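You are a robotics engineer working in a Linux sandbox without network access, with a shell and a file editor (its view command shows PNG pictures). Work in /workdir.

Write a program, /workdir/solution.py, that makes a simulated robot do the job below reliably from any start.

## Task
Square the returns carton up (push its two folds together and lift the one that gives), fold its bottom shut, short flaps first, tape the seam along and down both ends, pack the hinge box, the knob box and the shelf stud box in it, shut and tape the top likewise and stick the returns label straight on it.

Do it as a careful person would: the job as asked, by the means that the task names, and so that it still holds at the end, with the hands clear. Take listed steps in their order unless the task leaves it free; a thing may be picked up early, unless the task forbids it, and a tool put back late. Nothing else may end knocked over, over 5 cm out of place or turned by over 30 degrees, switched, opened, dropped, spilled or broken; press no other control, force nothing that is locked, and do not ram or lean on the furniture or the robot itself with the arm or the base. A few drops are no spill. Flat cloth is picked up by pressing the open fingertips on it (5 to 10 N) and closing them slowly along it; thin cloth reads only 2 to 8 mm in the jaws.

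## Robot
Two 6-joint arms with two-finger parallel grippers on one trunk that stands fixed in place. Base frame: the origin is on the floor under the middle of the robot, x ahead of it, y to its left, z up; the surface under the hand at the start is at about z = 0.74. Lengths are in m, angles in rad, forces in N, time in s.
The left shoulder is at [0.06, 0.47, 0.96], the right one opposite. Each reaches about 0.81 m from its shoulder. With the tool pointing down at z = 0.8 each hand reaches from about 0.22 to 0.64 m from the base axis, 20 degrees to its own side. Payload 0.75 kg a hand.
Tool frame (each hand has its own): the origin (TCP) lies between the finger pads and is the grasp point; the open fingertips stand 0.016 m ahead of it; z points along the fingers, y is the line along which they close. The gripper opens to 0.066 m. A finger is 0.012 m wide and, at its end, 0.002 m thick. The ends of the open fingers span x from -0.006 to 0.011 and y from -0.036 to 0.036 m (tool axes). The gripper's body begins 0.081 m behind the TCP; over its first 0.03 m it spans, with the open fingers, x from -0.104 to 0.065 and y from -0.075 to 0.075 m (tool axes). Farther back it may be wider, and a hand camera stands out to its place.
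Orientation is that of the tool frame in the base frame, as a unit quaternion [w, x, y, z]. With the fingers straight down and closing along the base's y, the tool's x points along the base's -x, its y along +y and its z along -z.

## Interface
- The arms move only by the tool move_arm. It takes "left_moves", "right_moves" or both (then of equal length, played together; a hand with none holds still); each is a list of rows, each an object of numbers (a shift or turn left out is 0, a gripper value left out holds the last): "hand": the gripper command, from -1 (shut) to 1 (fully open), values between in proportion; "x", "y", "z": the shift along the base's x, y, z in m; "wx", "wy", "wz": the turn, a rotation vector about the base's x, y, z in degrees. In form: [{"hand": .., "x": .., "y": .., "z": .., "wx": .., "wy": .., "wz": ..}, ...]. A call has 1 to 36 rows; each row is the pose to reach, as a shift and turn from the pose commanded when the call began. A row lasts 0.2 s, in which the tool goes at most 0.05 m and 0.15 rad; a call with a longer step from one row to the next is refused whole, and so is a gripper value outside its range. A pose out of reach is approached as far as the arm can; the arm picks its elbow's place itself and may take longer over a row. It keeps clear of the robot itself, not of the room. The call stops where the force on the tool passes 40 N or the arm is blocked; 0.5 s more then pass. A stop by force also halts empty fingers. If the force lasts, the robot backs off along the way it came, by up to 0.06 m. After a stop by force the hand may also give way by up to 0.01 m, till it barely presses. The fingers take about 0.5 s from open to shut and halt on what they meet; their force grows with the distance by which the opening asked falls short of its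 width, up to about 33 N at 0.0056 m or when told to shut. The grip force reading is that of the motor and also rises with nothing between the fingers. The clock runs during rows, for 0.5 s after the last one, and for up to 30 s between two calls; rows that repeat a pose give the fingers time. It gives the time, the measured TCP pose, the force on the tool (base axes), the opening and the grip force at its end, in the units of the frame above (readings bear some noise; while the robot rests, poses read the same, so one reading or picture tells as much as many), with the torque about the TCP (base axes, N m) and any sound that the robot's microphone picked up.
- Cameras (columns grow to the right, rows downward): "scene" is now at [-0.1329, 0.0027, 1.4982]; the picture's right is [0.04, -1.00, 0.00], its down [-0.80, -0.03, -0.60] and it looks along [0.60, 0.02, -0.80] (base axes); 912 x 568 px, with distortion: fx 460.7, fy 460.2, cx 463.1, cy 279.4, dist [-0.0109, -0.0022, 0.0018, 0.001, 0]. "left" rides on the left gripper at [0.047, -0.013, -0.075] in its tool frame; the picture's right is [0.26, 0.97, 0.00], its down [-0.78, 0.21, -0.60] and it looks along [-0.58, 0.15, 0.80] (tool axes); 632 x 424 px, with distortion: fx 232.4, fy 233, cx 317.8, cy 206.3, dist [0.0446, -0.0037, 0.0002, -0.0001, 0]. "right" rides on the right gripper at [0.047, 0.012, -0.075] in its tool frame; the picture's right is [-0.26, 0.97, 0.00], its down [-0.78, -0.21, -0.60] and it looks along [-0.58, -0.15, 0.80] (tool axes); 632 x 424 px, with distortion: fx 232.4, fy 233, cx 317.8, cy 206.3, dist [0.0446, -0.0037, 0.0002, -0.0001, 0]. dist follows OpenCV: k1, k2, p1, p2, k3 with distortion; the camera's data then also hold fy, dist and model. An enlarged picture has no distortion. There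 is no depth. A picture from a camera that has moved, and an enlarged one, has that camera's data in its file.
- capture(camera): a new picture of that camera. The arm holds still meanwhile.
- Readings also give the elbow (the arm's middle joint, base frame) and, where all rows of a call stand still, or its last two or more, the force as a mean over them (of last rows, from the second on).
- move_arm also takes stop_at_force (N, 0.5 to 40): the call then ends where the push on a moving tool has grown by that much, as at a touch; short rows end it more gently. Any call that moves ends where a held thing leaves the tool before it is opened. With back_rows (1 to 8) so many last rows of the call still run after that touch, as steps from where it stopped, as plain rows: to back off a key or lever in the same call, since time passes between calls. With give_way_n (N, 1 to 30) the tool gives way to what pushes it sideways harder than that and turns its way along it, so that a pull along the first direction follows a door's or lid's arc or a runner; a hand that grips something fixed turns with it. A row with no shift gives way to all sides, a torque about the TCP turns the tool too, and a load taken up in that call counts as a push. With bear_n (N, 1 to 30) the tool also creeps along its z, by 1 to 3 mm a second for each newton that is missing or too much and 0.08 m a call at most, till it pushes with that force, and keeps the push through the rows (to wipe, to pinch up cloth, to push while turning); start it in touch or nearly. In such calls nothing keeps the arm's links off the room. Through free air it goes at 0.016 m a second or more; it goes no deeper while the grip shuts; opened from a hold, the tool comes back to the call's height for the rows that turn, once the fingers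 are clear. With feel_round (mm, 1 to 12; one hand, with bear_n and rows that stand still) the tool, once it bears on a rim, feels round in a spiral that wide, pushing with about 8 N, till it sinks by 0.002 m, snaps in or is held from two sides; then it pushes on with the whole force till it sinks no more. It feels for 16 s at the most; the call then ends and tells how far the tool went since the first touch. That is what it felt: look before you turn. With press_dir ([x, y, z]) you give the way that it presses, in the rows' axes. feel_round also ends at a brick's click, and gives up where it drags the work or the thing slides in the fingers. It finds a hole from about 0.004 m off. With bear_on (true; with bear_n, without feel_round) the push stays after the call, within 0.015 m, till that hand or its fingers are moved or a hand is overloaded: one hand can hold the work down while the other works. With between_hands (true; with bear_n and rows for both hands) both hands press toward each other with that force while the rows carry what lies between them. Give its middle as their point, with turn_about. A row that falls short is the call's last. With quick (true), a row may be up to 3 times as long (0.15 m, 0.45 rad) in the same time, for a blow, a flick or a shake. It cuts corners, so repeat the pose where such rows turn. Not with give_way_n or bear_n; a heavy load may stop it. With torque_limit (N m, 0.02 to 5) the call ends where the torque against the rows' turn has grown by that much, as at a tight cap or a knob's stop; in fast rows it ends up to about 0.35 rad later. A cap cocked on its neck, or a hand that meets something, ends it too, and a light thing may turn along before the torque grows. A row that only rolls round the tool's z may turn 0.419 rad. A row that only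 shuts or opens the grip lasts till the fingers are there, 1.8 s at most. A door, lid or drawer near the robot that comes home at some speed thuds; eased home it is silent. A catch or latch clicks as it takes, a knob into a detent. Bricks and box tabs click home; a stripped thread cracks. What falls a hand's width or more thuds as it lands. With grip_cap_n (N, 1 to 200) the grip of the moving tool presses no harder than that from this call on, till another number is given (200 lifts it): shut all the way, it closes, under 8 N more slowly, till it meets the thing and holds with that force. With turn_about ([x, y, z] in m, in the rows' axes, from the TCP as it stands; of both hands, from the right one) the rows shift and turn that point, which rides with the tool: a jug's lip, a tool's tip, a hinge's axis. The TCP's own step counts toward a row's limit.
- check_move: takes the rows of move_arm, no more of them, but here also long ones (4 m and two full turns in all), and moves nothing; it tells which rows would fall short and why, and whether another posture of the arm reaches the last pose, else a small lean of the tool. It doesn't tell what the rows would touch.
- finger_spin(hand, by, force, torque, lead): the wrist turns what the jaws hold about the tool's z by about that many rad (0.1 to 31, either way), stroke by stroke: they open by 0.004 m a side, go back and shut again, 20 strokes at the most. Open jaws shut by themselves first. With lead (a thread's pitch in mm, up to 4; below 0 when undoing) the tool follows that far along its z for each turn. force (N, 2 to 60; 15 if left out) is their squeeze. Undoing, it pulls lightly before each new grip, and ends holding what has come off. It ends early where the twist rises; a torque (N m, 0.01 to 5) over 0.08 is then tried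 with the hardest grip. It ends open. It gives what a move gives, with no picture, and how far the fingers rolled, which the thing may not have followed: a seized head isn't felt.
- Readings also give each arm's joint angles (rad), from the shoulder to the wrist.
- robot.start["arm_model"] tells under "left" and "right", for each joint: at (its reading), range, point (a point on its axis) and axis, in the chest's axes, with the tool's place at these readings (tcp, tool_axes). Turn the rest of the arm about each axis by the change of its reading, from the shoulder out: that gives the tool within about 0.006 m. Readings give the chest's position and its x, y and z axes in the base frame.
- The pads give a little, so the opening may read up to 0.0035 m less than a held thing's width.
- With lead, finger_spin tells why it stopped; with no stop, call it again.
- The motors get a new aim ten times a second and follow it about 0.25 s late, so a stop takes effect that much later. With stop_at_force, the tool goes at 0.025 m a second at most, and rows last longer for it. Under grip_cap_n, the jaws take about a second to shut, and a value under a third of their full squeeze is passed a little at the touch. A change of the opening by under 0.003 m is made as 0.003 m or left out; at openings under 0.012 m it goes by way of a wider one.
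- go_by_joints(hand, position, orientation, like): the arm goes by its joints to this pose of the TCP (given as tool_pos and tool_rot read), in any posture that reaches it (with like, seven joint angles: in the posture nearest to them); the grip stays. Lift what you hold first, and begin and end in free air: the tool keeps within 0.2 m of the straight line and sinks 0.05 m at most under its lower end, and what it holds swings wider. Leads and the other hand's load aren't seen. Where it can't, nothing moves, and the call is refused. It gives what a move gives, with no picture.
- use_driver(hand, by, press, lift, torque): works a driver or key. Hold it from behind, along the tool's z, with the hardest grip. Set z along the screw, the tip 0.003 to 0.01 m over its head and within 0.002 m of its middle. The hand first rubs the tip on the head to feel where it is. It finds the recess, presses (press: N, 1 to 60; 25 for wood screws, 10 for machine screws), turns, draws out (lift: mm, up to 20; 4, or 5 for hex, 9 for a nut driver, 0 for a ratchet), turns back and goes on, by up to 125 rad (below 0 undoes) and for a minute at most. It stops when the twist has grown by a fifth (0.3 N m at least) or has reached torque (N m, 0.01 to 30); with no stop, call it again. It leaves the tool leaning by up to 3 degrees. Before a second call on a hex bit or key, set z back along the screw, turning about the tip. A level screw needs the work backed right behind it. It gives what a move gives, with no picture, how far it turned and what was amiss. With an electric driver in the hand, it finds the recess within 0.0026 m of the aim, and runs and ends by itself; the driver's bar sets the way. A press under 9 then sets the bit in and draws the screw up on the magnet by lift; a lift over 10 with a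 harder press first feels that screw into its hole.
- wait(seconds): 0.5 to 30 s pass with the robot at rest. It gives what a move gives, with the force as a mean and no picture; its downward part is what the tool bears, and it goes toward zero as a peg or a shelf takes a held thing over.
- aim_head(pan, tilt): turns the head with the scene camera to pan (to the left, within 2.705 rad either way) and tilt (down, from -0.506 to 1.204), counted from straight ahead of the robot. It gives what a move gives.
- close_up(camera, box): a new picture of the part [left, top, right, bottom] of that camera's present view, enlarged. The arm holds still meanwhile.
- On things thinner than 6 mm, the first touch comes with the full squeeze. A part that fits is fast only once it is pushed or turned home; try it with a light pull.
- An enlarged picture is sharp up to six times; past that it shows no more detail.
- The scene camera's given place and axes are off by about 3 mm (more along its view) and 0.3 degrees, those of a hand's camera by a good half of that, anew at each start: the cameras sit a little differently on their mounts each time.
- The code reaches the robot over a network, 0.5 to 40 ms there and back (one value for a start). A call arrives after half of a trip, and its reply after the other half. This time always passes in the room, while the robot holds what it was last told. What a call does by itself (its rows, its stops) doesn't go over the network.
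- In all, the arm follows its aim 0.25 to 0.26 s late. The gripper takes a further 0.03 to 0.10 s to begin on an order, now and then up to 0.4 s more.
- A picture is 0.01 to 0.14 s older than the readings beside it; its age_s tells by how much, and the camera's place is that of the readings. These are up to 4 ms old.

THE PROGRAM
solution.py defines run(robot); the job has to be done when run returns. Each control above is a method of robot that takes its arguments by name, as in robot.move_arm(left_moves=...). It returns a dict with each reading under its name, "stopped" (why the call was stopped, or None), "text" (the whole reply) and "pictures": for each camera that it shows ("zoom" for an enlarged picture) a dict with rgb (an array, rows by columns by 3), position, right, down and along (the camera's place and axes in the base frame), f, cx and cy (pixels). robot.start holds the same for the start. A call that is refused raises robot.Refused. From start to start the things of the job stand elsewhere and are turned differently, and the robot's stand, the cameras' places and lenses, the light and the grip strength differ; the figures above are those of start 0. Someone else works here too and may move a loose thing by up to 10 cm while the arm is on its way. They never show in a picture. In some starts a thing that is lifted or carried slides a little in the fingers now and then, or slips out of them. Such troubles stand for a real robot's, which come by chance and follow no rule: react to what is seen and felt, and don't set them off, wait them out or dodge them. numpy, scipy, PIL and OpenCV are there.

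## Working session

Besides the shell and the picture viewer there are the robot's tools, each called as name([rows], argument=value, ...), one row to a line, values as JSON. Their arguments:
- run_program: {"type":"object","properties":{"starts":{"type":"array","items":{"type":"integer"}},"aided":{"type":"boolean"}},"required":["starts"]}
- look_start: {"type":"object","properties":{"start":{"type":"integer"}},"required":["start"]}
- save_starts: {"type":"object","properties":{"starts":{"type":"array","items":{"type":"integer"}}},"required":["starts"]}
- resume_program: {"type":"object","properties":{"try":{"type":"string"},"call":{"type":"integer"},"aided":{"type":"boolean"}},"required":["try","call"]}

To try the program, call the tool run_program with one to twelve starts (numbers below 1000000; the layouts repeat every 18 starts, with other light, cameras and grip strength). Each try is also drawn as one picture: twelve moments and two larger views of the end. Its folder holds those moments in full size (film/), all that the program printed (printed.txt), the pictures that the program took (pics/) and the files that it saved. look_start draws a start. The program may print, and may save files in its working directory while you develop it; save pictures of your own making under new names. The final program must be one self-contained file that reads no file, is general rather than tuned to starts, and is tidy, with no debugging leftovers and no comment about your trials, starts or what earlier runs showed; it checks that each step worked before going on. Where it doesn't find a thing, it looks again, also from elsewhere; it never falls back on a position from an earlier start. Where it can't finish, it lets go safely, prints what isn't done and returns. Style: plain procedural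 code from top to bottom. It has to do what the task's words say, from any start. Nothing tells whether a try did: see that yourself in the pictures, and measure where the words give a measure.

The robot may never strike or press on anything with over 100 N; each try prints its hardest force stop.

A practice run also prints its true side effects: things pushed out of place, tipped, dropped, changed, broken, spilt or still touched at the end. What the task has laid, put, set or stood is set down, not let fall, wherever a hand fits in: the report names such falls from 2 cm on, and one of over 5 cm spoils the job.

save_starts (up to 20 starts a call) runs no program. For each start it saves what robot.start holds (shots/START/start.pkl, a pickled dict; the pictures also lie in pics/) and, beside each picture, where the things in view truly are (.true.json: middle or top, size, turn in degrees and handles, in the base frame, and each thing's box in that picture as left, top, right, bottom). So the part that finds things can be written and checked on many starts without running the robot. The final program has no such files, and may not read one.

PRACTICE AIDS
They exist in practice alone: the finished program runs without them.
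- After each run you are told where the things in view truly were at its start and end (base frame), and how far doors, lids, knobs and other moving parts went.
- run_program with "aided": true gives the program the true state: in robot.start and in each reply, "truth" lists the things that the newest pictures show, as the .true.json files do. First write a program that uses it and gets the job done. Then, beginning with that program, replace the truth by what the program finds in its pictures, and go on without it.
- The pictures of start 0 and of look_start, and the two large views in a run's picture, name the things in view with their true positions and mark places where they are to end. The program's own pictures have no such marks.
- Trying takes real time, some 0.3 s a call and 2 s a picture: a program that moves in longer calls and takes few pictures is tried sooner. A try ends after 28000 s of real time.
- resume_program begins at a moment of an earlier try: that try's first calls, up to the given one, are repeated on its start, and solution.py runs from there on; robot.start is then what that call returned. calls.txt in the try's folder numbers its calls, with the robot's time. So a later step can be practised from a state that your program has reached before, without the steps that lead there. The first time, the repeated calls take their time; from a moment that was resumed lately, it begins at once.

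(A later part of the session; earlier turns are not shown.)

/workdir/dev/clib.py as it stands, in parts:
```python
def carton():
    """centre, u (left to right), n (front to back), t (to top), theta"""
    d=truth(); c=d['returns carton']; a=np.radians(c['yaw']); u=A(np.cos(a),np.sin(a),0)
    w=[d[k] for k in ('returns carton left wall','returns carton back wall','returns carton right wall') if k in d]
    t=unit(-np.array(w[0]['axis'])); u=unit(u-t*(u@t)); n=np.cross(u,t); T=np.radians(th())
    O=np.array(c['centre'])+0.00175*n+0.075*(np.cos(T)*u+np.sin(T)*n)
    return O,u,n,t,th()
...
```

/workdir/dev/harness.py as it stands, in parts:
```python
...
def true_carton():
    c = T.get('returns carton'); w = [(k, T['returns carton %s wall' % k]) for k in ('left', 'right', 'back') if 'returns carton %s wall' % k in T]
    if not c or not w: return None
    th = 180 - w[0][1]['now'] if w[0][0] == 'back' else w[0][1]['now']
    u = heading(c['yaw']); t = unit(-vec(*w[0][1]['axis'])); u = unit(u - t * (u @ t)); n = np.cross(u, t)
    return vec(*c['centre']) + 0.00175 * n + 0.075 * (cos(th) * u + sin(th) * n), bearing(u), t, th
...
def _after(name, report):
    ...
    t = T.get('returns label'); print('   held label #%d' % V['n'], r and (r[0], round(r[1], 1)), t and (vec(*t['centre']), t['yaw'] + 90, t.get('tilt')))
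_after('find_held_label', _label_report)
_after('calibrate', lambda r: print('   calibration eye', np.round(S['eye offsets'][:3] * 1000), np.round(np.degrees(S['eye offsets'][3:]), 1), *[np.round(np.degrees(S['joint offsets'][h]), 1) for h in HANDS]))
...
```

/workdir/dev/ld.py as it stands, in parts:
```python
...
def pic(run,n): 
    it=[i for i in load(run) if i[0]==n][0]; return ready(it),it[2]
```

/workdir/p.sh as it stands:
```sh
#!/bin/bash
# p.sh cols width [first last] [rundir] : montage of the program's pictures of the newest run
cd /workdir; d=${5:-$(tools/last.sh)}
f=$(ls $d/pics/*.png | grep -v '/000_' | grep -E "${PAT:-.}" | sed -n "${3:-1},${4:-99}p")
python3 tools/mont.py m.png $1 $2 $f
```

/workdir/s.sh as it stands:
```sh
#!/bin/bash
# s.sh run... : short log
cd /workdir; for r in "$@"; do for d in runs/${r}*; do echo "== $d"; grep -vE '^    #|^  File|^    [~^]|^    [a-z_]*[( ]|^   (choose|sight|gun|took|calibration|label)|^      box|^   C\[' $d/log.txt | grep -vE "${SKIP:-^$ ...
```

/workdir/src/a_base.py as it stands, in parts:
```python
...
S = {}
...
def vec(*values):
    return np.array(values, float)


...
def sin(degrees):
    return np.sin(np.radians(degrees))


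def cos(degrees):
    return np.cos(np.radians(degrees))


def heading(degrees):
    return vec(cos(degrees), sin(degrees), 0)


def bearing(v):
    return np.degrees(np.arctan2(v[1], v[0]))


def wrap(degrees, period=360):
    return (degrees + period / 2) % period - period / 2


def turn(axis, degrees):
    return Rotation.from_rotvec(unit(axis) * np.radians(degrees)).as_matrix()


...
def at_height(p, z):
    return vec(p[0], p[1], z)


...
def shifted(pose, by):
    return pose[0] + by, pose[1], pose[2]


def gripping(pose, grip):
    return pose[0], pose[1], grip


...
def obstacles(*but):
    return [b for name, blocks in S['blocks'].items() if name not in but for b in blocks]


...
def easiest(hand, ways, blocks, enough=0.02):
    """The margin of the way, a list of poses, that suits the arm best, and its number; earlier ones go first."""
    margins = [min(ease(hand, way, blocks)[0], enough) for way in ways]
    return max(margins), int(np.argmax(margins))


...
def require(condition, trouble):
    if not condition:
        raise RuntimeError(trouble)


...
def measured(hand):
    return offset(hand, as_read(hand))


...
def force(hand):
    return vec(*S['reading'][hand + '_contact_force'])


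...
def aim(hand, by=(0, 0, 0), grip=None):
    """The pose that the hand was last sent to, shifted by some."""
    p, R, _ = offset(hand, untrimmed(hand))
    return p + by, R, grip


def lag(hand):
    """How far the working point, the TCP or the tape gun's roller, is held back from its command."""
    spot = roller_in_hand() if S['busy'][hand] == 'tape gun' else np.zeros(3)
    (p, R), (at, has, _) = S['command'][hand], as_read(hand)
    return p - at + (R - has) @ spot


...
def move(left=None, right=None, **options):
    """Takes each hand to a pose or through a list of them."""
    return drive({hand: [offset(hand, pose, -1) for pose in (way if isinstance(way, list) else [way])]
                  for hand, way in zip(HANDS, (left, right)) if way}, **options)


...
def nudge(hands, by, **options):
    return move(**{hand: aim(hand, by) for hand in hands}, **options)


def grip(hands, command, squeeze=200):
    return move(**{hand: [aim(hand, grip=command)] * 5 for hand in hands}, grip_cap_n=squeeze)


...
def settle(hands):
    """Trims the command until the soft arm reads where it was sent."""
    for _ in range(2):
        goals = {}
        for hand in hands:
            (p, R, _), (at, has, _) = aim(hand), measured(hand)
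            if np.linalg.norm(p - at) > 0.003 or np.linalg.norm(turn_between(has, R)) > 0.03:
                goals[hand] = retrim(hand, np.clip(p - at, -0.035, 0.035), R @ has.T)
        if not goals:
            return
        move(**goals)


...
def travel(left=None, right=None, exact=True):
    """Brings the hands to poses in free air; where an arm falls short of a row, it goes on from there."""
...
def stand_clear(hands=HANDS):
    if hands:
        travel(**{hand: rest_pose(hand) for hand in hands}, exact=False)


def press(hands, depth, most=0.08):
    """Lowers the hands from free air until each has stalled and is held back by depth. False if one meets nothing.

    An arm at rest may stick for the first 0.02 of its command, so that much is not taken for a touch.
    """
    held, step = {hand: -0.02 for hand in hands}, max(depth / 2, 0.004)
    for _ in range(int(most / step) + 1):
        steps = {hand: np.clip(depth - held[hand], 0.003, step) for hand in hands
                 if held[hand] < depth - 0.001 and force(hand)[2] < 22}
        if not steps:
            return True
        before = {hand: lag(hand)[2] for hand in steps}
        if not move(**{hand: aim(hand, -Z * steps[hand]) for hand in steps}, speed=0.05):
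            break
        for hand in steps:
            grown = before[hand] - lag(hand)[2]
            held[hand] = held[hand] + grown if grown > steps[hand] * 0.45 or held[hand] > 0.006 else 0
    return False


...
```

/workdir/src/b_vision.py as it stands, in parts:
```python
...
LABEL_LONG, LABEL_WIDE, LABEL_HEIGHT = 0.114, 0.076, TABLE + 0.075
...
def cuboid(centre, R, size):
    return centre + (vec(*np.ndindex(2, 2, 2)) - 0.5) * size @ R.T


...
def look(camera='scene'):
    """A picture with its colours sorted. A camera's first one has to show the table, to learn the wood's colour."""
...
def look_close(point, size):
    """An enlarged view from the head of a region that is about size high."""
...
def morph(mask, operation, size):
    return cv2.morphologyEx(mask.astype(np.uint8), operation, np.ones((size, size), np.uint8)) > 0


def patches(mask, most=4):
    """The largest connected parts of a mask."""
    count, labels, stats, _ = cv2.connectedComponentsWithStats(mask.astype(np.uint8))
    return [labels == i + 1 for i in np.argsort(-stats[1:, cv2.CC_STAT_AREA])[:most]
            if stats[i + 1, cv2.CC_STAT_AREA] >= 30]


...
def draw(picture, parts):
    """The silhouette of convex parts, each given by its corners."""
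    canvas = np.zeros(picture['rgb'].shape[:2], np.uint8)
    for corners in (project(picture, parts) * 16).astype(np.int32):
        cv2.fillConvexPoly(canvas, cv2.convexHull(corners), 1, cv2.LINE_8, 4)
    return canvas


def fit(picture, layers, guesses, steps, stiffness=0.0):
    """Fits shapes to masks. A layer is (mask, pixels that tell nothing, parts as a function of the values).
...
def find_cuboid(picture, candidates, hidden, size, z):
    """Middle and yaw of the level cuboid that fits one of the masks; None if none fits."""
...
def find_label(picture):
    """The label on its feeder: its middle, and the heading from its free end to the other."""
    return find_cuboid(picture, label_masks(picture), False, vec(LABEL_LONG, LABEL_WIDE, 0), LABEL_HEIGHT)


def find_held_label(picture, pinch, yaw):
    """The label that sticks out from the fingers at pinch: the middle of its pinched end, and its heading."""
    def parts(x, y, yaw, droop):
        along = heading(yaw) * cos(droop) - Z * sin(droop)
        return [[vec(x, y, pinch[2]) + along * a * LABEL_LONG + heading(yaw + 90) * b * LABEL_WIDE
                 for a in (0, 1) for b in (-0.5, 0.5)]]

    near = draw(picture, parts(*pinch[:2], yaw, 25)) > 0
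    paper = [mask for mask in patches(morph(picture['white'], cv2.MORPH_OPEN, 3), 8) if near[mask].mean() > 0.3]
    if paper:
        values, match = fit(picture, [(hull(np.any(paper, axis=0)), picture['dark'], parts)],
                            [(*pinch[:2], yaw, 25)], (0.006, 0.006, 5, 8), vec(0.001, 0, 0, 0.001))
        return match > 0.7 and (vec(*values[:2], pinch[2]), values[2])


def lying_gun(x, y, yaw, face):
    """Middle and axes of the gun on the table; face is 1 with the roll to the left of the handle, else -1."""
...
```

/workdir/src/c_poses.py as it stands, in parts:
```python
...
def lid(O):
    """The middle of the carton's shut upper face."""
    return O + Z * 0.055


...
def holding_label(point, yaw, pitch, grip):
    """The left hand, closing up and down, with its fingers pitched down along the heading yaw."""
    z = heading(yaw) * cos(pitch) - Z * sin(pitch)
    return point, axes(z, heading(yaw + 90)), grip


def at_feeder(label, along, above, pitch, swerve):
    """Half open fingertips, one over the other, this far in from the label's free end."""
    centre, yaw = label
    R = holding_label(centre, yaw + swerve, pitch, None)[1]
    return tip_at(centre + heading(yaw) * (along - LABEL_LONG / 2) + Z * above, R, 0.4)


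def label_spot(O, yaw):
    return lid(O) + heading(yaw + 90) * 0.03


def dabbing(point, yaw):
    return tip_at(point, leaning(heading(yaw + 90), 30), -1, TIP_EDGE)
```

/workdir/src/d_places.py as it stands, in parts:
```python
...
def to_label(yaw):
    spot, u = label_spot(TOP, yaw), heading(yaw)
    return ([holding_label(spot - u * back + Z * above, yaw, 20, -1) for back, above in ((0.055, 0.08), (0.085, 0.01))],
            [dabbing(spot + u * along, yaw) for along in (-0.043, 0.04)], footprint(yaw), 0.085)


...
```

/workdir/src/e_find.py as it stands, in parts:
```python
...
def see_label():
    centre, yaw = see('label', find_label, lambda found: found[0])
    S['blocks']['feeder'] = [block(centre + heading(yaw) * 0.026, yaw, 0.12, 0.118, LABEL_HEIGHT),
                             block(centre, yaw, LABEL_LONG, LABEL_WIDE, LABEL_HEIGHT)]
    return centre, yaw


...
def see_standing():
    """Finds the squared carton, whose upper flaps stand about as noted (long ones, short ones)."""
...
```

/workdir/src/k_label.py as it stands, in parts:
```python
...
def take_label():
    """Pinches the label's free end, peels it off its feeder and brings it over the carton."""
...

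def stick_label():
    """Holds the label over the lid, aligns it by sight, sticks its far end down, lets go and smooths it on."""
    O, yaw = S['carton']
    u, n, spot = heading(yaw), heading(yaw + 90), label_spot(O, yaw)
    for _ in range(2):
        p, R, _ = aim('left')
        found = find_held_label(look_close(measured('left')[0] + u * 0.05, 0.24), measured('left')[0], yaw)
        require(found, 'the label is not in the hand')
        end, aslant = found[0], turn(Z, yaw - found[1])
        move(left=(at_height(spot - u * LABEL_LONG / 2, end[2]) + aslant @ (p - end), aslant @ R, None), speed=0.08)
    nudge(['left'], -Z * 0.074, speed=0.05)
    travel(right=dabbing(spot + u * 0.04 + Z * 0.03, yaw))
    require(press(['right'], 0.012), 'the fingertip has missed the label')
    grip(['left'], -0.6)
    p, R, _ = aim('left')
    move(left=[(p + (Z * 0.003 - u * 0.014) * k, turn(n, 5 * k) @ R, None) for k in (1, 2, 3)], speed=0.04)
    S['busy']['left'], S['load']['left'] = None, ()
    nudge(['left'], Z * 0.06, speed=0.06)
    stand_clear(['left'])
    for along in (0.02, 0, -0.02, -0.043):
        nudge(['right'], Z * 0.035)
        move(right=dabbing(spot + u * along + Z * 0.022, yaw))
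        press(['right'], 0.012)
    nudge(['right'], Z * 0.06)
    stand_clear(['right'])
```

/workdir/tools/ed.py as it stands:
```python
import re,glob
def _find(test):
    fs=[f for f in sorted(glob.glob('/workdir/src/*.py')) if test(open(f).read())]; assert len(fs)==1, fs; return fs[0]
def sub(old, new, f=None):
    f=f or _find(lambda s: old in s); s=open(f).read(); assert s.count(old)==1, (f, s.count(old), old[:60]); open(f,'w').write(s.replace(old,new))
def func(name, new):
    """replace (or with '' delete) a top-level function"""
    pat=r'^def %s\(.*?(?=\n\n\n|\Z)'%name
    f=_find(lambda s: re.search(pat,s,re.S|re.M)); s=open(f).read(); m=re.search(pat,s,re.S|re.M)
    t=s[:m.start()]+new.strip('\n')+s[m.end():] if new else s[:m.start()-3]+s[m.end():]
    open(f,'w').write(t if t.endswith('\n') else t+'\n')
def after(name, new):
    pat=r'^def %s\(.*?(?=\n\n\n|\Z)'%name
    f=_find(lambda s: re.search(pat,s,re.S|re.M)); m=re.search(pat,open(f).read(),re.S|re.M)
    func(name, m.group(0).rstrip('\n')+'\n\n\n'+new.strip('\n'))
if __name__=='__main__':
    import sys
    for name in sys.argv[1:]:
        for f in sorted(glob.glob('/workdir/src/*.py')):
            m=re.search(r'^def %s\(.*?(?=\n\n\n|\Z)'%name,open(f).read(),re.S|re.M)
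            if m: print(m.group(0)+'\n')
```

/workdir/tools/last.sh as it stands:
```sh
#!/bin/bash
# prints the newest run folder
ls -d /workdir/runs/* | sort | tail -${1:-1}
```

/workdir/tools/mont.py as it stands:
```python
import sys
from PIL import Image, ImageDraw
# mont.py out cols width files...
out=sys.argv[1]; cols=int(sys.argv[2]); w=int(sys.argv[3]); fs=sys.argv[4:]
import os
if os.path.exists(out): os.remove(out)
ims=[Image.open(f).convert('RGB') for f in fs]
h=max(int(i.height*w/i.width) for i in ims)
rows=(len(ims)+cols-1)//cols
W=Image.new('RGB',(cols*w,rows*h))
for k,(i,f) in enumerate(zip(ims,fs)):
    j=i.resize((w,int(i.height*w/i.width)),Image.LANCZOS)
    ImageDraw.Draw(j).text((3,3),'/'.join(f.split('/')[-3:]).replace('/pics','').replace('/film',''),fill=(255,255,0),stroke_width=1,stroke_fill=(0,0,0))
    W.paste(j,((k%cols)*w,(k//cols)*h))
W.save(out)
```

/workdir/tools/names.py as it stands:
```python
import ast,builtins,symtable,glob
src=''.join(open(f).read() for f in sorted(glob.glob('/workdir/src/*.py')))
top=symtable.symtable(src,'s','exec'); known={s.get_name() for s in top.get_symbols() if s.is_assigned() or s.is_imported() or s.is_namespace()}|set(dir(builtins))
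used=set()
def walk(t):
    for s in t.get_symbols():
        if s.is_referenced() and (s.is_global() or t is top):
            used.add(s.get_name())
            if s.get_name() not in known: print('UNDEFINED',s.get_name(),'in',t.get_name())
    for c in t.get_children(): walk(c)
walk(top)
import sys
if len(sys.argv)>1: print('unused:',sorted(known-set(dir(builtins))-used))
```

View /workdir/m.png

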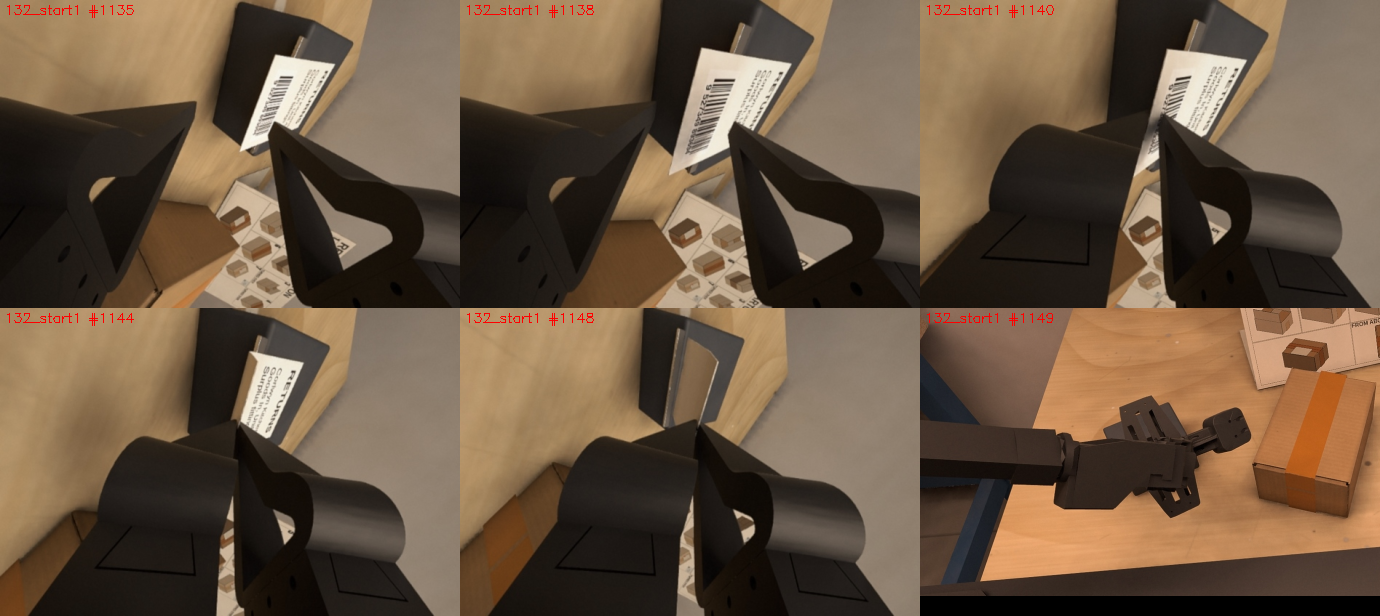

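```bash
cd /workdir && python3 tools/ed.py label_masks find_cuboid && PYTHONPATH=tools python3 - <<'P'
from ed import *
func('take_label','''def take_label():
    """Pinches the label's free end, peels it off its feeder and brings it over the carton."""
    stand_clear()
    label = see_label()
    ways = [[at_feeder(label, along + S['label depth'], above, pitch, swerve) for along, above in (
        (-0.025, 0.008), (0.015, -0.001), (0.009, 0.004), (-0.004, 0.028), (-0.034, 0.12))]
        for swerve in (0, -15, 15) for pitch in (25, 35, 45)]
    way = ways[easiest('left', ways, obstacles('feeder'), 0.012)[1]]
    travel(left=way[0])
    found = find_label(look('left'))
    require(found and np.linalg.norm(found[0] - label[0]) < 0.022, 'the label is not before the hand')
    move(left=way[1], speed=0.05)
    settle(['left'])
    grip(['left'], -1)
    S['busy']['left'], S['load']['left'] = 'label', [vec(x, y * z, z) for x in (-0.04, 0.04) for y in (-0.2, 0.2) for z in (0.02, 0.11)]
    move(left=[gripping(pose, -1) for pose in way[2:]], speed=0.04)
    O, yaw = S['carton']
    swerve = wrap(bearing(way[0][1][:, 2]) - label[1])
    travel(left=holding_label(label_spot(O, yaw) - heading(yaw) * 0.055 + Z * 0.085, yaw + swerve, 20, -1))
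    left_behind = find_label(look_close(label[0], 0.3))
    if left_behind and np.linalg.norm(left_behind[0] - label[0]) < 0.04:
        S['label depth'] += 0.005
        raise RuntimeError('the fingers have missed the label')
''')
P
./b.sh -r 127_start1 1129 'V["verbose"]=1; V["keep"]=1
def lab(*a,**k):
    t=T.get("returns label"); O,yaw=S["carton"]
    t and print("      label", np.round((vec(*t["centre"])-lid(O))@turn(Z,yaw)*1000), round(t["yaw"]+90-yaw), t["tilt"], t["foot_top_z"])
_after("move",lab)
_after("press",lambda *a,**k: peek(0.3))
S["label depth"]=0
take_label(); stick_label(); peek(0.3); lab()'
```

```text
def label_masks(picture):
    """White patches that dark surrounds."""
    around = morph(picture['dark'], cv2.MORPH_DILATE, 7)
    return [mask for mask in patches(morph(picture['white'], cv2.MORPH_OPEN, 4), 16)
            if np.mean(around[morph(hull(mask), cv2.MORPH_GRADIENT, 3)]) > 0.6]

def find_cuboid(picture, candidates, hidden, size, z):
    """Middle and yaw of the level cuboid that fits one of the masks; None if none fits."""
    parts = lambda x, y, yaw: [cuboid(vec(x, y, z), turn(Z, yaw), size)]
    for mask in map(hull, candidates):
        x, y, _ = on_level(picture, middle_of(mask), z)
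        if on_table((x, y)) and 0.45 < mask.sum() / max(draw(picture, parts(x, y, 45)).sum(), 1) < 1.6:
            values, match = fit(picture, [(mask, hidden, parts)],
                                [(x, y, yaw) for yaw in range(-90, 90, 12)], (0.005, 0.005, 8))
            if match > 0.7:
                return vec(values[0], values[1], z), wrap(values[2], 180)

built
```

resume_program(try="127_start1", call=1129, aided=true)

```text
start 1: the program ran to its end; ended at 1343 s after 15 calls; force stops 0; side effects: rt label is still touched; picture: runs/133_start1/film.png
truly, at the start (base frame, m): returns carton middle [0.434, -0.083, 0.742], turned -79.0 degrees; hinge box middle [0.262, 0.247, 0.759], turned 177.0 degrees; returns carton inside top [0.39, -0.092, 0.818], turned -79.0 degrees; knob box middle [0.282, 0.078, 0.759], turned 100.0 degrees; shelf stud box middle [0.428, 0.098, 0.754], turned -31.0 degrees; returns label middle [0.401, 0.24, 0.815], turned -64.0 degrees; returns carton left bottom flap middle [0.344, -0.065, 0.748], turned to 0.0 degrees (shut 90.0, open 0.0); returns carton front bottom flap middle [0.347, -0.1, 0.742], turned to 0.0 degrees (shut 90.0, open 0.0); returns carton left wall middle [0.427, -0.049, 0.748], turned to 2.0 degrees (shut 90.0, open 0.0); returns carton back bottom flap middle [0.375, -0.247, 0.751], turned to 0.0 degrees (shut 90.0, open 0.0); label feeder middle [0.424, 0.252, 0.777], turned -64.0 degrees; returns carton back wall middle [0.462, -0.23, 0.751], turned to 178.0 degrees (shut 90.0, open 0.0); returns carton left top flap middle [0.511, -0.032, 0.748], turned to 0.0 degrees (shut 90.0, open 0.0); returns carton front top flap middle [0.521, -0.066, 0.742], turned to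 0.0 degrees (shut 90.0, open 0.0); returns carton back top flap middle [0.55, -0.213, 0.751], turned to 0.0 degrees (shut 90.0, open 0.0); leaflet middle [0.72, -0.114, 0.873], turned -78.0 degrees
truly, at the end (base frame, m): returns carton middle [0.383, -0.111, 0.792], turned 161.0 degrees; returns label middle [0.416, -0.01, 0.9], turned -110.0 degrees; returns carton right top flap middle [0.339, -0.014, 0.839], turned to 89.9 degrees (shut 90.0, open 0.0); returns carton back top flap middle [0.422, -0.002, 0.843], turned to 90.2 degrees (shut 90.0, open 0.0); returns carton front top flap middle [0.396, -0.075, 0.843], turned to 90.1 degrees (shut 90.0, open 0.0); returns carton right wall middle [0.303, -0.002, 0.792], turned to 90.2 degrees (shut 90.0, open 0.0); returns carton back wall middle [0.434, 0.034, 0.792], turned to 89.8 degrees (shut 90.0, open 0.0); label feeder middle [0.424, 0.252, 0.777], turned -64.0 degrees; blue tape gun middle [0.497, -0.54, 0.769], turned 18.0 degrees; leaflet middle [0.72, -0.114, 0.873], turned -78.0 degrees
truly, parts that move: returns carton left bottom flap turns from 90 (shut) to 0 (open) degrees: 0 at the start, 0 to 0 on the way, 0 at the end; returns carton front bottom flap turns from 90 (shut) to 0 (open) degrees: 0 at the start, 0 to 90 on the way, 90 at the end; returns carton left wall turns from 90 (shut) to 0 (open) degrees: 2 at the start, 2 to 90.2 on the way, 90.2 at the end; returns carton back bottom flap turns from 90 (shut) to 0 (open) degrees: 0 at the start, 0 to 90 on the way, 90 at the end; returns carton back wall turns from 90 (shut) to 0 (open) degrees: 178 at the start, 89.8 to 178 on the way, 89.8 at the end; returns carton left top flap turns from 90 (shut) to 0 (open) degrees: 0 at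 the start, 0 to 94.8 on the way, 94.8 at the end; returns carton front top flap turns from 90 (shut) to 0 (open) degrees: 0 at the start, 0 to 90.1 on the way, 90.1 at the end; returns carton back top flap turns from 90 (shut) to 0 (open) degrees: 0 at the start, 0 to 90.2 on the way, 90.2 at the end
    raise RuntimeError(trouble)
RuntimeError: the label is not in the hand
```

```bash
cd /workdir && sed 's/  */ /g; s/\[ /[/g; s/\. / /g' runs/133_start1/log.txt | awk '/^ label \[/{printf " |%s", $0; next} {printf "\n%s", $0}' | sed 's/ r\[0.28[^|]*//; s/ l\[0.28.* o6. r/ r/' | cut -c1-190
```

```text
 | label [0.403 0.238] 26 err [2 -2.] -0.1
 #1133 l[0.317 0.201 0.832] lag[-2 -7 -1] F[0 3 1] o46| label [-103 261 -32.] 45 0 [0.814, 0.816]
 #1134 l[0.318 0.197 0.834] lag[-1 -7 -1] F[-1 2 1] o46| label [-103 261 -32.] 45 0 [0.814, 0.816]
 #1136 l[0.351 0.209 0.827] lag[2 -1 -3] F[0 0 1] o46| label [-103 261 -32.] 45 0 [0.814, 0.816]
 #1137 l[0.357 0.215 0.826] lag[0 0 -4] F[-1 -1 1] o46| label [-103 261 -32.] 45 0 [0.814, 0.816]
 #1138 l[0.356 0.214 0.829] lag[1 0 -7] F[-6 1 13] o7| label [-104 262 -28.] 45 0 [0.815, 0.823]
 #1139 l[0.314 0.199 0.937] lag[-1 -5 6] F[1 0 -3] o0| label [-150 220 41.] 45 55 [0.841, 0.934]
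 #1141 l[0.37 0.007 0.931] lag[-2 -6 4] F[-2 3 2] o0| label [-7 30 53.] -1 35 [0.87, 0.93]
MARK 1142 take_label t=1343 real=24 O[0.408 -0.039 0.792] y161.0 t[-0 -0 1.] th90.2 bt=90 fb=90 ft=90 lt=95 rt=90 
 held label #1143 None (array([0.415, -0.01 , 0.9 ]), -20.0, 35)
 File "<string>", line 8, in <module>
 File "solution.py", line 2367, in g
 r = f(*a, **k)
 File "solution.py", line 2188, in stick_label
 require(found, 'the label is not in the hand')
 ~~~~~~~^^^^^^^^^^^^^^^^^^^^^^^^^^^^^^^^^^^^^^^
 File "solution.py", line 207, in require
 raise RuntimeError(trouble)
RuntimeError: the label is not in the hand

 at error #1143 l[0.37 0.007 0.931] lag[-2 -6 4] F[-2 3 2] o0
MARK 1143 error t=1343 real=25 O[0.408 -0.039 0.792] y161.0 t[-0 -0 1.] th90.2 bt=90 fb=90 ft=90 lt=95 rt=90 
```

```bash
cd /workdir && python3 tools/ed.py sort_colours look_close; cat > /tmp/a.py <<'P'
exec(open('dev/ld.py').read())
p,T=pic('133_start1',1143)
im=p['rgb'].copy(); m=im*0
for k,c in (('white',(255,255,255)),('card',(160,100,40)),('dark',(0,0,120)),('orange',(255,120,0)),('wood',(0,120,0))): m[p[k]]=c
cv2.imwrite('m.png',np.hstack([im,m])[...,::-1])
P
python3 /tmp/a.py
```

```text
def sort_colours(picture, wood):
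    """Adds masks of the colours, judged against the table's wood so that the light does not matter."""
    r, g, b = np.moveaxis(log_colour(picture) - wood, -1, 0)
    red, yellow = r - g, g - b
    picture.update(
        green=(red < -0.3) & (yellow > -0.2), yellow=(yellow > 0.35) & (yellow - 2.6 * red > 0.1),
        red=(red > 0.36) & (yellow < 0.3), blue=(red < -0.3) & (yellow < -0.42),
        orange=(red > 0.17) & (yellow > 0.27) & (yellow - 2.6 * red < 0.1),
        card=(red > 0.05) & (red < 0.42) & (yellow > -0.03), wood=(np.abs(red) <= 0.05) & (np.abs(yellow) < 0.11),
        white=(yellow < -0.11) & (red > -0.3) & (g > -0.25), dark=(yellow < -0.1) & (red > -0.3) & (g < -0.55))
    return picture

def look_close(point, size):
    """An enlarged view from the head of a region that is about size high."""
    view = S['scene view']
    height, width = view['rgb'].shape[:2]
    half = min(view['f'] * size / 2 / ((point - view['position']) @ view['along']), height / 2 - 1)
    half = vec(half * width / height, half)
    centre = np.clip(project(view, point), half, vec(width, height) - half)
    reply = call('close_up', camera='scene', box=np.r_[centre - half, centre + half].astype(int).tolist())
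    picture = true_view(reply['pictures']['zoom'], 'scene')
    picture.update(rgb=cv2.resize(picture['rgb'], None, fx=0.5, fy=0.5, interpolation=cv2.INTER_AREA),
                   f=picture['f'] / 2, cx=picture['cx'] / 2 - 0.25, cy=picture['cy'] / 2 - 0.25)
    return sort_colours(picture, S['scene wood'])
```

View /workdir/m.png

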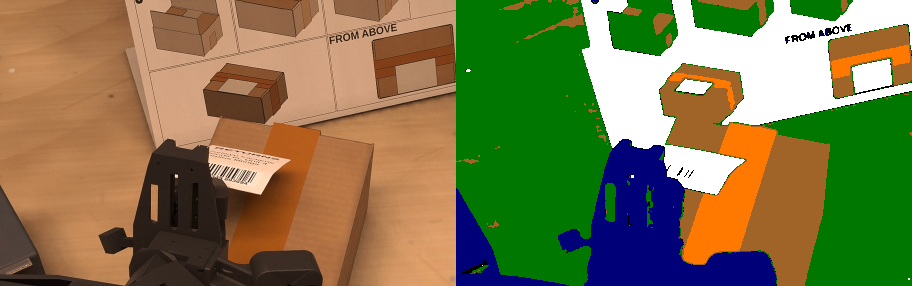

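```bash
cd /workdir && PYTHONPATH=tools python3 - <<'P'
from ed import *
func('find_held_label','''def find_held_label(picture, pinch, yaw):
    """The label that curves down from the fingers at pinch: the middle of its pinched end, and its heading."""
    def parts(along, across, turned, droop):
        start, side = pinch + heading(yaw) * along + heading(yaw + 90) * across, heading(yaw + turned + 90) * LABEL_WIDE / 2
        spine = start + np.cumsum([0 * Z] + [(heading(yaw + turned) * cos(slope) - Z * sin(slope)) * LABEL_LONG / 4
                                             for slope in 20 + droop * vec(0, 0.6, 0.9, 1)], axis=0)
        return [[a - side, a + side, b - side, b + side] for a, b in zip(spine, spine[1:])]

    near = draw(picture, parts(0, 0, 0, 20)) > 0
    paper = [mask for mask in patches(morph(picture['white'], cv2.MORPH_OPEN, 3), 8) if near[mask].mean() > 0.3]
    if paper:
        (along, across, turned, _), match = fit(
            picture, [(morph(np.any(paper, axis=0), cv2.MORPH_CLOSE, 7), picture['dark'], parts)],
            [(0, 0, 0, 20)], (0.005, 0.005, 4, 6), vec(0.002, 0.001, 0, 0.001))
        return match > 0.8 and (pinch + heading(yaw) * along + heading(yaw + 90) * across, yaw + turned)
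''')
after('find_held_label','''def find_stuck_label(picture, spot):
    """The label that lies flat around a spot: its middle and its heading."""
    near = draw(picture, [cuboid(spot, np.eye(3), vec(0.16, 0.16, 0))]) > 0
    paper = [mask for mask in patches(morph(picture['white'], cv2.MORPH_OPEN, 3), 8) if near[mask].mean() > 0.6]
    return find_cuboid(picture, paper, False, vec(LABEL_LONG, LABEL_WIDE, 0), spot[2])
''')
sub('''    for _ in range(2):
        p, R, _ = aim('left')
        found = find_held_label(look_close(measured('left')[0] + u * 0.05, 0.24), measured('left')[0], yaw)
        require(found, 'the label is not in the hand')
        end, aslant = found[0], turn(Z, yaw - found[1])
        move(left=(at_height(spot - u * LABEL_LONG / 2, end[2]) + aslant @ (p - end), aslant @ R, None), speed=0.08)
''','''    (p, R, _), pinch = aim('left'), measured('left')[0]
    end, lies = find_held_label(look_close(pinch + u * 0.05, 0.2), pinch, yaw) or (pinch, yaw)
    if abs(lies - yaw) > 4 or abs((end - spot) @ n) > 0.007:
        aslant = turn(Z, yaw - lies)
        move(left=(end + n * ((spot - end) @ n) + aslant @ (p - end), aslant @ R, None), speed=0.08)
''')
sub('''    nudge(['right'], Z * 0.06)
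    stand_clear(['right'])
''','''    nudge(['right'], Z * 0.06)
    stand_clear(['right'])
    O, yaw = see_standing()
    found = find_stuck_label(look_close(lid(O), 0.26), label_spot(O, yaw))
    require(found, 'the label is not on the carton')
    require(abs(wrap(found[1] - yaw, 180)) < 10, 'the label has gone on crooked')
''')
P
cat > /tmp/a.py <<'P'
exec(open('dev/ld.py').read())
p,T=pic('133_start1',1143)
print(find_held_label(p,measured('left')[0],S['carton'][1]), measured('left')[0], S['carton'][1], T['returns label'])
P
python3 /tmp/a.py; cat >> dev/harness.py <<'P'
def lab(*a,**k):
    t=T.get("returns label"); c=true_carton(); O,yaw=(c[0],wrap(c[1],180)) if c else S["carton"]
    t and print("   label at", np.round((vec(*t["centre"])-lid(O))@turn(Z,yaw)*1000), round(t["yaw"]+90-yaw), t["tilt"], t["foot_top_z"])
_after('find_stuck_label', lambda r, *a: (print('   stuck', r and (np.round((r[0] - lid(S['carton'][0])) @ turn(Z, S['carton'][1]) * 1000), round(r[1] - S['carton'][1], 1))), lab()))
P
./b.sh -r 127_start1 1129 'V["verbose"]=0; V["keep"]=1
S["label depth"]=0
take_label(); V["verbose"]=1
_after("move",lab)
_after("press",lambda *a,**k: peek(0.3))
stick_label()'
```

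```text
None [0.37  0.007 0.931] -19.385790525142635 {'name': 'returns label', 'centre': [0.415, -0.01, 0.9], 'size': [0.076, 0.114, 0.0], 'yaw': -110.0, 'tilt': 35, 'foot_top_z': [0.87, 0.93]}
built
```

resume_program(try="127_start1", call=1129, aided=true)

```text
start 1: the program ran to its end; ended at 1400 s after 78 calls; force stops 0; side effects: none; picture: runs/134_start1/film.png
truly, at the start (base frame, m): returns carton middle [0.434, -0.083, 0.742], turned -79.0 degrees; hinge box middle [0.262, 0.247, 0.759], turned 177.0 degrees; returns carton inside top [0.39, -0.092, 0.818], turned -79.0 degrees; knob box middle [0.282, 0.078, 0.759], turned 100.0 degrees; shelf stud box middle [0.428, 0.098, 0.754], turned -31.0 degrees; returns label middle [0.401, 0.24, 0.815], turned -64.0 degrees; returns carton left bottom flap middle [0.344, -0.065, 0.748], turned to 0.0 degrees (shut 90.0, open 0.0); returns carton front bottom flap middle [0.347, -0.1, 0.742], turned to 0.0 degrees (shut 90.0, open 0.0); returns carton left wall middle [0.427, -0.049, 0.748], turned to 2.0 degrees (shut 90.0, open 0.0); returns carton back bottom flap middle [0.375, -0.247, 0.751], turned to 0.0 degrees (shut 90.0, open 0.0); label feeder middle [0.424, 0.252, 0.777], turned -64.0 degrees; returns carton back wall middle [0.462, -0.23, 0.751], turned to 178.0 degrees (shut 90.0, open 0.0); returns carton left top flap middle [0.511, -0.032, 0.748], turned to 0.0 degrees (shut 90.0, open 0.0); returns carton front top flap middle [0.521, -0.066, 0.742], turned to 0.0 degrees (shut 90.0, open 0.0); returns carton back top flap middle [0.55, -0.213, 0.751], turned to 0.0 degrees (shut 90.0, open 0.0); leaflet middle [0.72, -0.114, 0.873], turned -78.0 degrees
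truly, at the end (base frame, m): returns carton middle [0.381, -0.115, 0.792], turned 162.0 degrees; returns label middle [0.42, -0.017, 0.845], turned -108.0 degrees; blue tape gun middle [0.497, -0.54, 0.769], turned 18.0 degrees
truly, parts that move: returns carton left bottom flap turns from 90 (shut) to 0 (open) degrees: 0 at the start, 0 to 0 on the way, 0 at the end; returns carton front bottom flap turns from 90 (shut) to 0 (open) degrees: 0 at the start, 0 to 90 on the way, 89.9 at the end; returns carton left wall turns from 90 (shut) to 0 (open) degrees: 2 at the start, 2 to 90.2 on the way, 90.2 at the end; returns carton back bottom flap turns from 90 (shut) to 0 (open) degrees: 0 at the start, 0 to 90 on the way, 90 at the end; returns carton back wall turns from 90 (shut) to 0 (open) degrees: 178 at the start, 89.8 to 178 on the way, 89.8 at the end; returns carton left top flap turns from 90 (shut) to 0 (open) degrees: 0 at the start, 0 to 94.8 on the way, 94.7 at the end; returns carton front top flap turns from 90 (shut) to 0 (open) degrees: 0 at the start, 0 to 90.1 on the way, 90.1 at the end; returns carton back top flap turns from 90 (shut) to 0 (open) degrees: 0 at the start, 0 to 90.2 on the way, 90.2 at the end
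```

```bash
cd /workdir && sed 's/  */ /g; s/\[ /[/g; s/\. / /g' runs/134_start1/log.txt | awk '/^ label at/{printf " |%s", $0; next} {printf "\n%s", $0}' | sed 's/ r\[0.28[^|]*//; s/ l\[0.28.* o6. r/ r/; s/label at//' | cut -c1-170 | awk 'NR<32 || !/^ #/'; ./p.sh 3 460 5 13
```

```text
 label [0.403 0.238] 26 err [2 -2.] -0.1
MARK 1142 take_label t=1342 real=20 O[0.408 -0.039 0.792] y161.0 t[-0 -0 1.] th90.2 bt=90 fb=90 ft=90 lt=95 rt=90 
 held label #1143 None (array([0.417, -0.011, 0.901]), -20.0, 35)
 #1144 l[0.37 0.006 0.86 ] lag[-2 -6 2] F[0 2 2] o0|  [7 29 5.] 0 1 [0.845, 0.859]
 #1146 l[0.37 0.006 0.86 ] lag[-2 -6 2] F[0 2 2] o0 r[0.462 -0.026 0.889] lag[1 5 17] F[1 0 -1] o0 |  [7 29 5.] 0 2 [0.845, 0.859]
 #1147 l[0.37 0.006 0.86 ] lag[-2 -6 2] F[0 1 3] o0 r[0.462 -0.027 0.89 ] lag[-1 7 23] F[1 1 -2] o0 |  [7 29 5.] 0 1 [0.845, 0.859]
 #1148 l[0.37 0.006 0.86 ] lag[-2 -6 2] F[0 1 2] o0 r[0.463 -0.026 0.891] lag[-2 6 17] F[2 2 -1] o0 |  [7 29 5.] 0 1 [0.845, 0.859]
 #1149 l[0.37 0.006 0.86 ] lag[-2 -6 2] F[0 2 2] o0 r[0.465 -0.024 0.891] lag[-4 5 10] F[2 2 0] o0 |  [7 29 5.] 0 2 [0.845, 0.859]
 #1150 l[0.37 0.006 0.86 ] lag[-2 -6 2] F[-1 1 1] o0 r[0.465 -0.025 0.889] lag[-4 5 6] F[2 1 0] o0 |  [7 29 5.] 0 2 [0.845, 0.859]
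 #1151 l[0.37 0.006 0.86 ] lag[-2 -6 2] F[1 1 2] o0 r[0.464 -0.025 0.886] lag[-3 5 3] F[1 1 1] o0 |  [7 29 5.] 0 1 [0.845, 0.859]
 #1152 l[0.37 0.006 0.86 ] lag[-2 -6 2] F[0 1 2] o0 r[0.464 -0.025 0.883] lag[-3 5 0] F[1 0 2] o0 |  [7 29 5.] 0 1 [0.845, 0.859]
 #1153 l[0.37 0.006 0.86 ] lag[-2 -6 2] F[0 1 2] o0 r[0.464 -0.024 0.876] lag[-3 5 0] F[0 0 1] o0 |  [7 29 5.] 0 1 [0.845, 0.859]
 #1154 l[0.37 0.006 0.86 ] lag[-2 -6 2] F[0 2 2] o0 r[0.463 -0.024 0.871] lag[-2 5 0] F[0 1 2] o0 |  [7 29 5.] 0 1 [0.845, 0.859]
 #1155 l[0.37 0.006 0.86 ] lag[-2 -6 2] F[0 1 2] o0 r[0.463 -0.025 0.866] lag[-2 5 -1] F[1 1 0] o0 |  [7 29 5.] 0 1 [0.845, 0.859]
 #1156 l[0.37 0.006 0.859] lag[-2 -6 2] F[0 2 1] o0 r[0.464 -0.024 0.865] lag[-3 4 -6] F[-3 -5 8] o0 |  [7 29 5.] 0 0 [0.845, 0.858]
 #1157 l[0.371 0.006 0.859] lag[-2 -6 2] F[0 2 2] o0 r[0.465 -0.022 0.865] lag[-4 3 -12] F[-5 -6 12] o0 |  [7 29 3.] 0 0 [0.845, 0.858]
 #1158 l[0.371 0.006 0.859] lag[-2 -6 2] F[0 2 0] o0 r[0.466 -0.021 0.865] lag[-5 2 -15] F[-4 -5 12] o0 |  [7 29 3.] 0 0 [0.845, 0.858]
 #1160 l[0.371 0.006 0.86 ] lag[-3 -6 1] F[0 2 4] o12 r[0.466 -0.021 0.865] lag[-5 2 -15] F[-2 -4 12] o0 |  [7 29 1.] 0 0 [0.845, 0.854]
 #1161 l[0.332 0.019 0.861] lag[-4 -5 10] F[2 -4 -2] o13 r[0.466 -0.021 0.865] lag[-5 2 -15] F[-3 -3 11] o0 |  [6 29 -2.] 0 0 [0.845, 0.847]
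 #1162 l[0.33 0.021 0.916] lag[-1 -6 15] F[0 -1 -2] o13 r[0.466 -0.021 0.865] lag[-5 2 -15] F[-3 -4 12] o0 |  [6 29 -2.] 0 0 [0.845, 0.847]
 #1164 r[0.46 -0.027 0.865] lag[1 8 20] F[-1 1 -2] o0 |  [5 29 -1.] 0 0 [0.845, 0.847]
 #1165 r[0.444 -0.016 0.891] lag[-1 3 14] F[4 4 -1] o0 |  [5 29 -1.] 0 0 [0.845, 0.847]
 #1166 r[0.442 -0.018 0.886] lag[0 5 13] F[3 4 0] o0 |  [5 29 -1.] 0 0 [0.845, 0.847]
 #1167 r[0.443 -0.017 0.885] lag[-1 4 7] F[2 2 0] o0 |  [5 29 -1.] 0 0 [0.845, 0.847]
 #1168 r[0.443 -0.017 0.884] lag[-1 4 2] F[2 1 1] o0 |  [5 29 -1.] 0 0 [0.845, 0.847]
 #1169 r[0.443 -0.017 0.883] lag[-1 4 1] F[1 2 1] o0 |  [5 29 -1.] 0 0 [0.845, 0.847]
 #1171 r[0.44 -0.019 0.898] lag[2 6 21] F[0 1 -4] o0 |  [5 29 -1.] 0 0 [0.845, 0.847]
 #1172 r[0.423 -0.008 0.888] lag[0 2 17] F[4 4 -1] o0 |  [5 29 -1.] 0 0 [0.845, 0.847]
 #1173 r[0.423 -0.01 0.885] lag[0 3 14] F[3 3 0] o0 |  [5 29 -1.] 0 0 [0.845, 0.847]
 #1174 r[0.424 -0.009 0.884] lag[0 2 9] F[1 1 0] o0 |  [5 29 -1.] 0 0 [0.845, 0.847]
 carton #1205 [0.408 -0.044] -18.0 [] m0.96 
 stuck (array([4., 28., 0.]), np.float64(-0.4)) |  [3 30 -2.] 0 0 [0.845, 0.846]
MARK 1206 stick_label t=1400 real=105 
```

View /workdir/m.png

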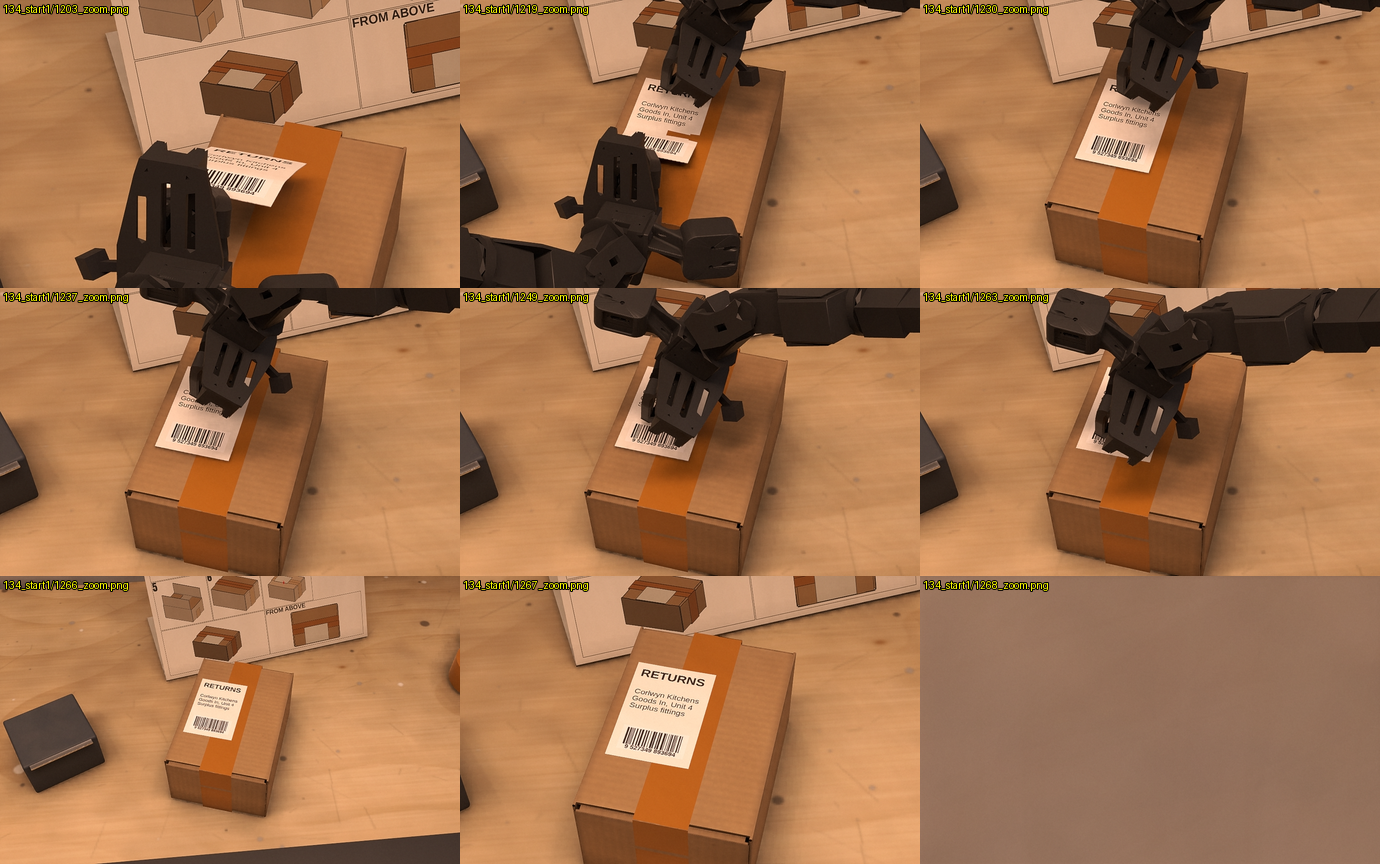

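```bash
cd /workdir && PYTHONPATH=tools python3 - <<'P'
from ed import *
func('find_held_label','')
func('find_stuck_label','''def find_laid_label(picture, spot):
    """The label that lies on the carton around a spot: its middle and its heading."""
    near = draw(picture, [cuboid(spot, np.eye(3), vec(0.16, 0.16, 0))]) > 0
    paper = [mask for mask in patches(morph(picture['white'], cv2.MORPH_OPEN, 3), 8) if near[mask].mean() > 0.6]
    return paper and find_cuboid(picture, [np.any(paper, axis=0)] + paper, picture['dark'], vec(LABEL_LONG, LABEL_WIDE, 0), spot[2])
''')
func('stick_label','''def stick_label():
    """Lays the label on the lid, aligned by sight, sticks its far end down, lets go and presses it on all along."""
    O, yaw = S['carton']
    u, n, spot = heading(yaw), heading(yaw + 90), label_spot(O, yaw)
    nudge(['left'], -Z * 0.074, speed=0.05)
    middle, lies = find_laid_label(look_close(spot, 0.22), spot) or (spot, yaw)
    if abs(lies - yaw) > 4 or abs((spot - middle) @ n) > 0.008:
        (p, R, _), aslant = aim('left'), turn(Z, yaw - lies)
        pose = middle + n * ((spot - middle) @ n) + aslant @ (p - middle), aslant @ R, None
        move(left=[aim('left', Z * 0.06), shifted(pose, Z * 0.06), pose], speed=0.05)
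    travel(right=dabbing(spot + u * 0.04 + Z * 0.025, yaw))
    require(press(['right'], 0.012), 'the fingertip has missed the label')
    grip(['left'], -0.6)
    p, R, _ = aim('left')
    move(left=[(p + (Z * 0.003 - u * 0.014) * k, turn(n, 5 * k) @ R, None) for k in (1, 2, 3)], speed=0.04)
    S['busy']['left'], S['load']['left'] = None, ()
    nudge(['left'], Z * 0.06, speed=0.06)
    stand_clear(['left'])
    for along in (0.02, 0, -0.02, -0.04, 0.05):
        move(right=[aim('right', Z * 0.05), dabbing(spot + u * along + Z * 0.012, yaw)], speed=0.1)
        press(['right'], 0.012)
    nudge(['right'], Z * 0.07)
    stand_clear(['right'])
    O, yaw = see_standing()
    found = find_laid_label(look_close(lid(O), 0.26), label_spot(O, yaw))
    require(found, 'the label is not on the carton')
    require(abs(wrap(found[1] - yaw, 180)) < 10, 'the label has gone on crooked')
''')
sub("if held[hand] < depth - 0.001 and force(hand)[2] < 22}","if (held[hand] < depth - 0.001 or lag(hand)[2] > -depth / 2) and force(hand)[2] < 22}")
sub("for along in (-0.043, 0.04)]","for along in (-0.04, 0.05)]")
sub('''    stand_clear()
    label = see_label()
''','''    stand_clear()
    label, (O, yaw) = see_label(), see_standing()
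''')
sub('''    O, yaw = S['carton']
    swerve = wrap(''','''    swerve = wrap(''')
P
sed -i "s/_after('find_stuck_label'/_after('find_laid_label'/" dev/harness.py; ./b.sh; N=200 W=200 ./s.sh 127_start0 | grep -A14 "fold_long" | cut -c1-150 | tail -8; nproc; free -g | head -2
```

```text
built
 tape #308 ......... near wall False
 c #352 [0.35 -0.135] -34.5 [] m0.85 err [-3 -3] 0.5 th88.5 bb=91 fb=43 ft=13 lb=93 rb=96 
 tape #353 ......... near wall False
Trying again, because the tape does not take
MARK 362 put_gun_back t=464 O[0.353 -0.132 0.866] y-35.0 th88.5 bb=91 fb=43 ft=13 lb=93 rb=96 
 c #365 [0.349 -0.136] -34.0 [] m0.91 err [-3 -4] 1.0 th88.6 bb=91 fb=43 ft=13 lb=93 rb=96 
 tape #366 ......... near wall False
 STOP #376 stopped in row 1 (right hand): the force on the tool passed its limit at 40 N (the readings are from after the stop); the commanded pose is
2
               total        used        free      shared  buff/cache   available
Mem:               3           0           3           0           0           3
```

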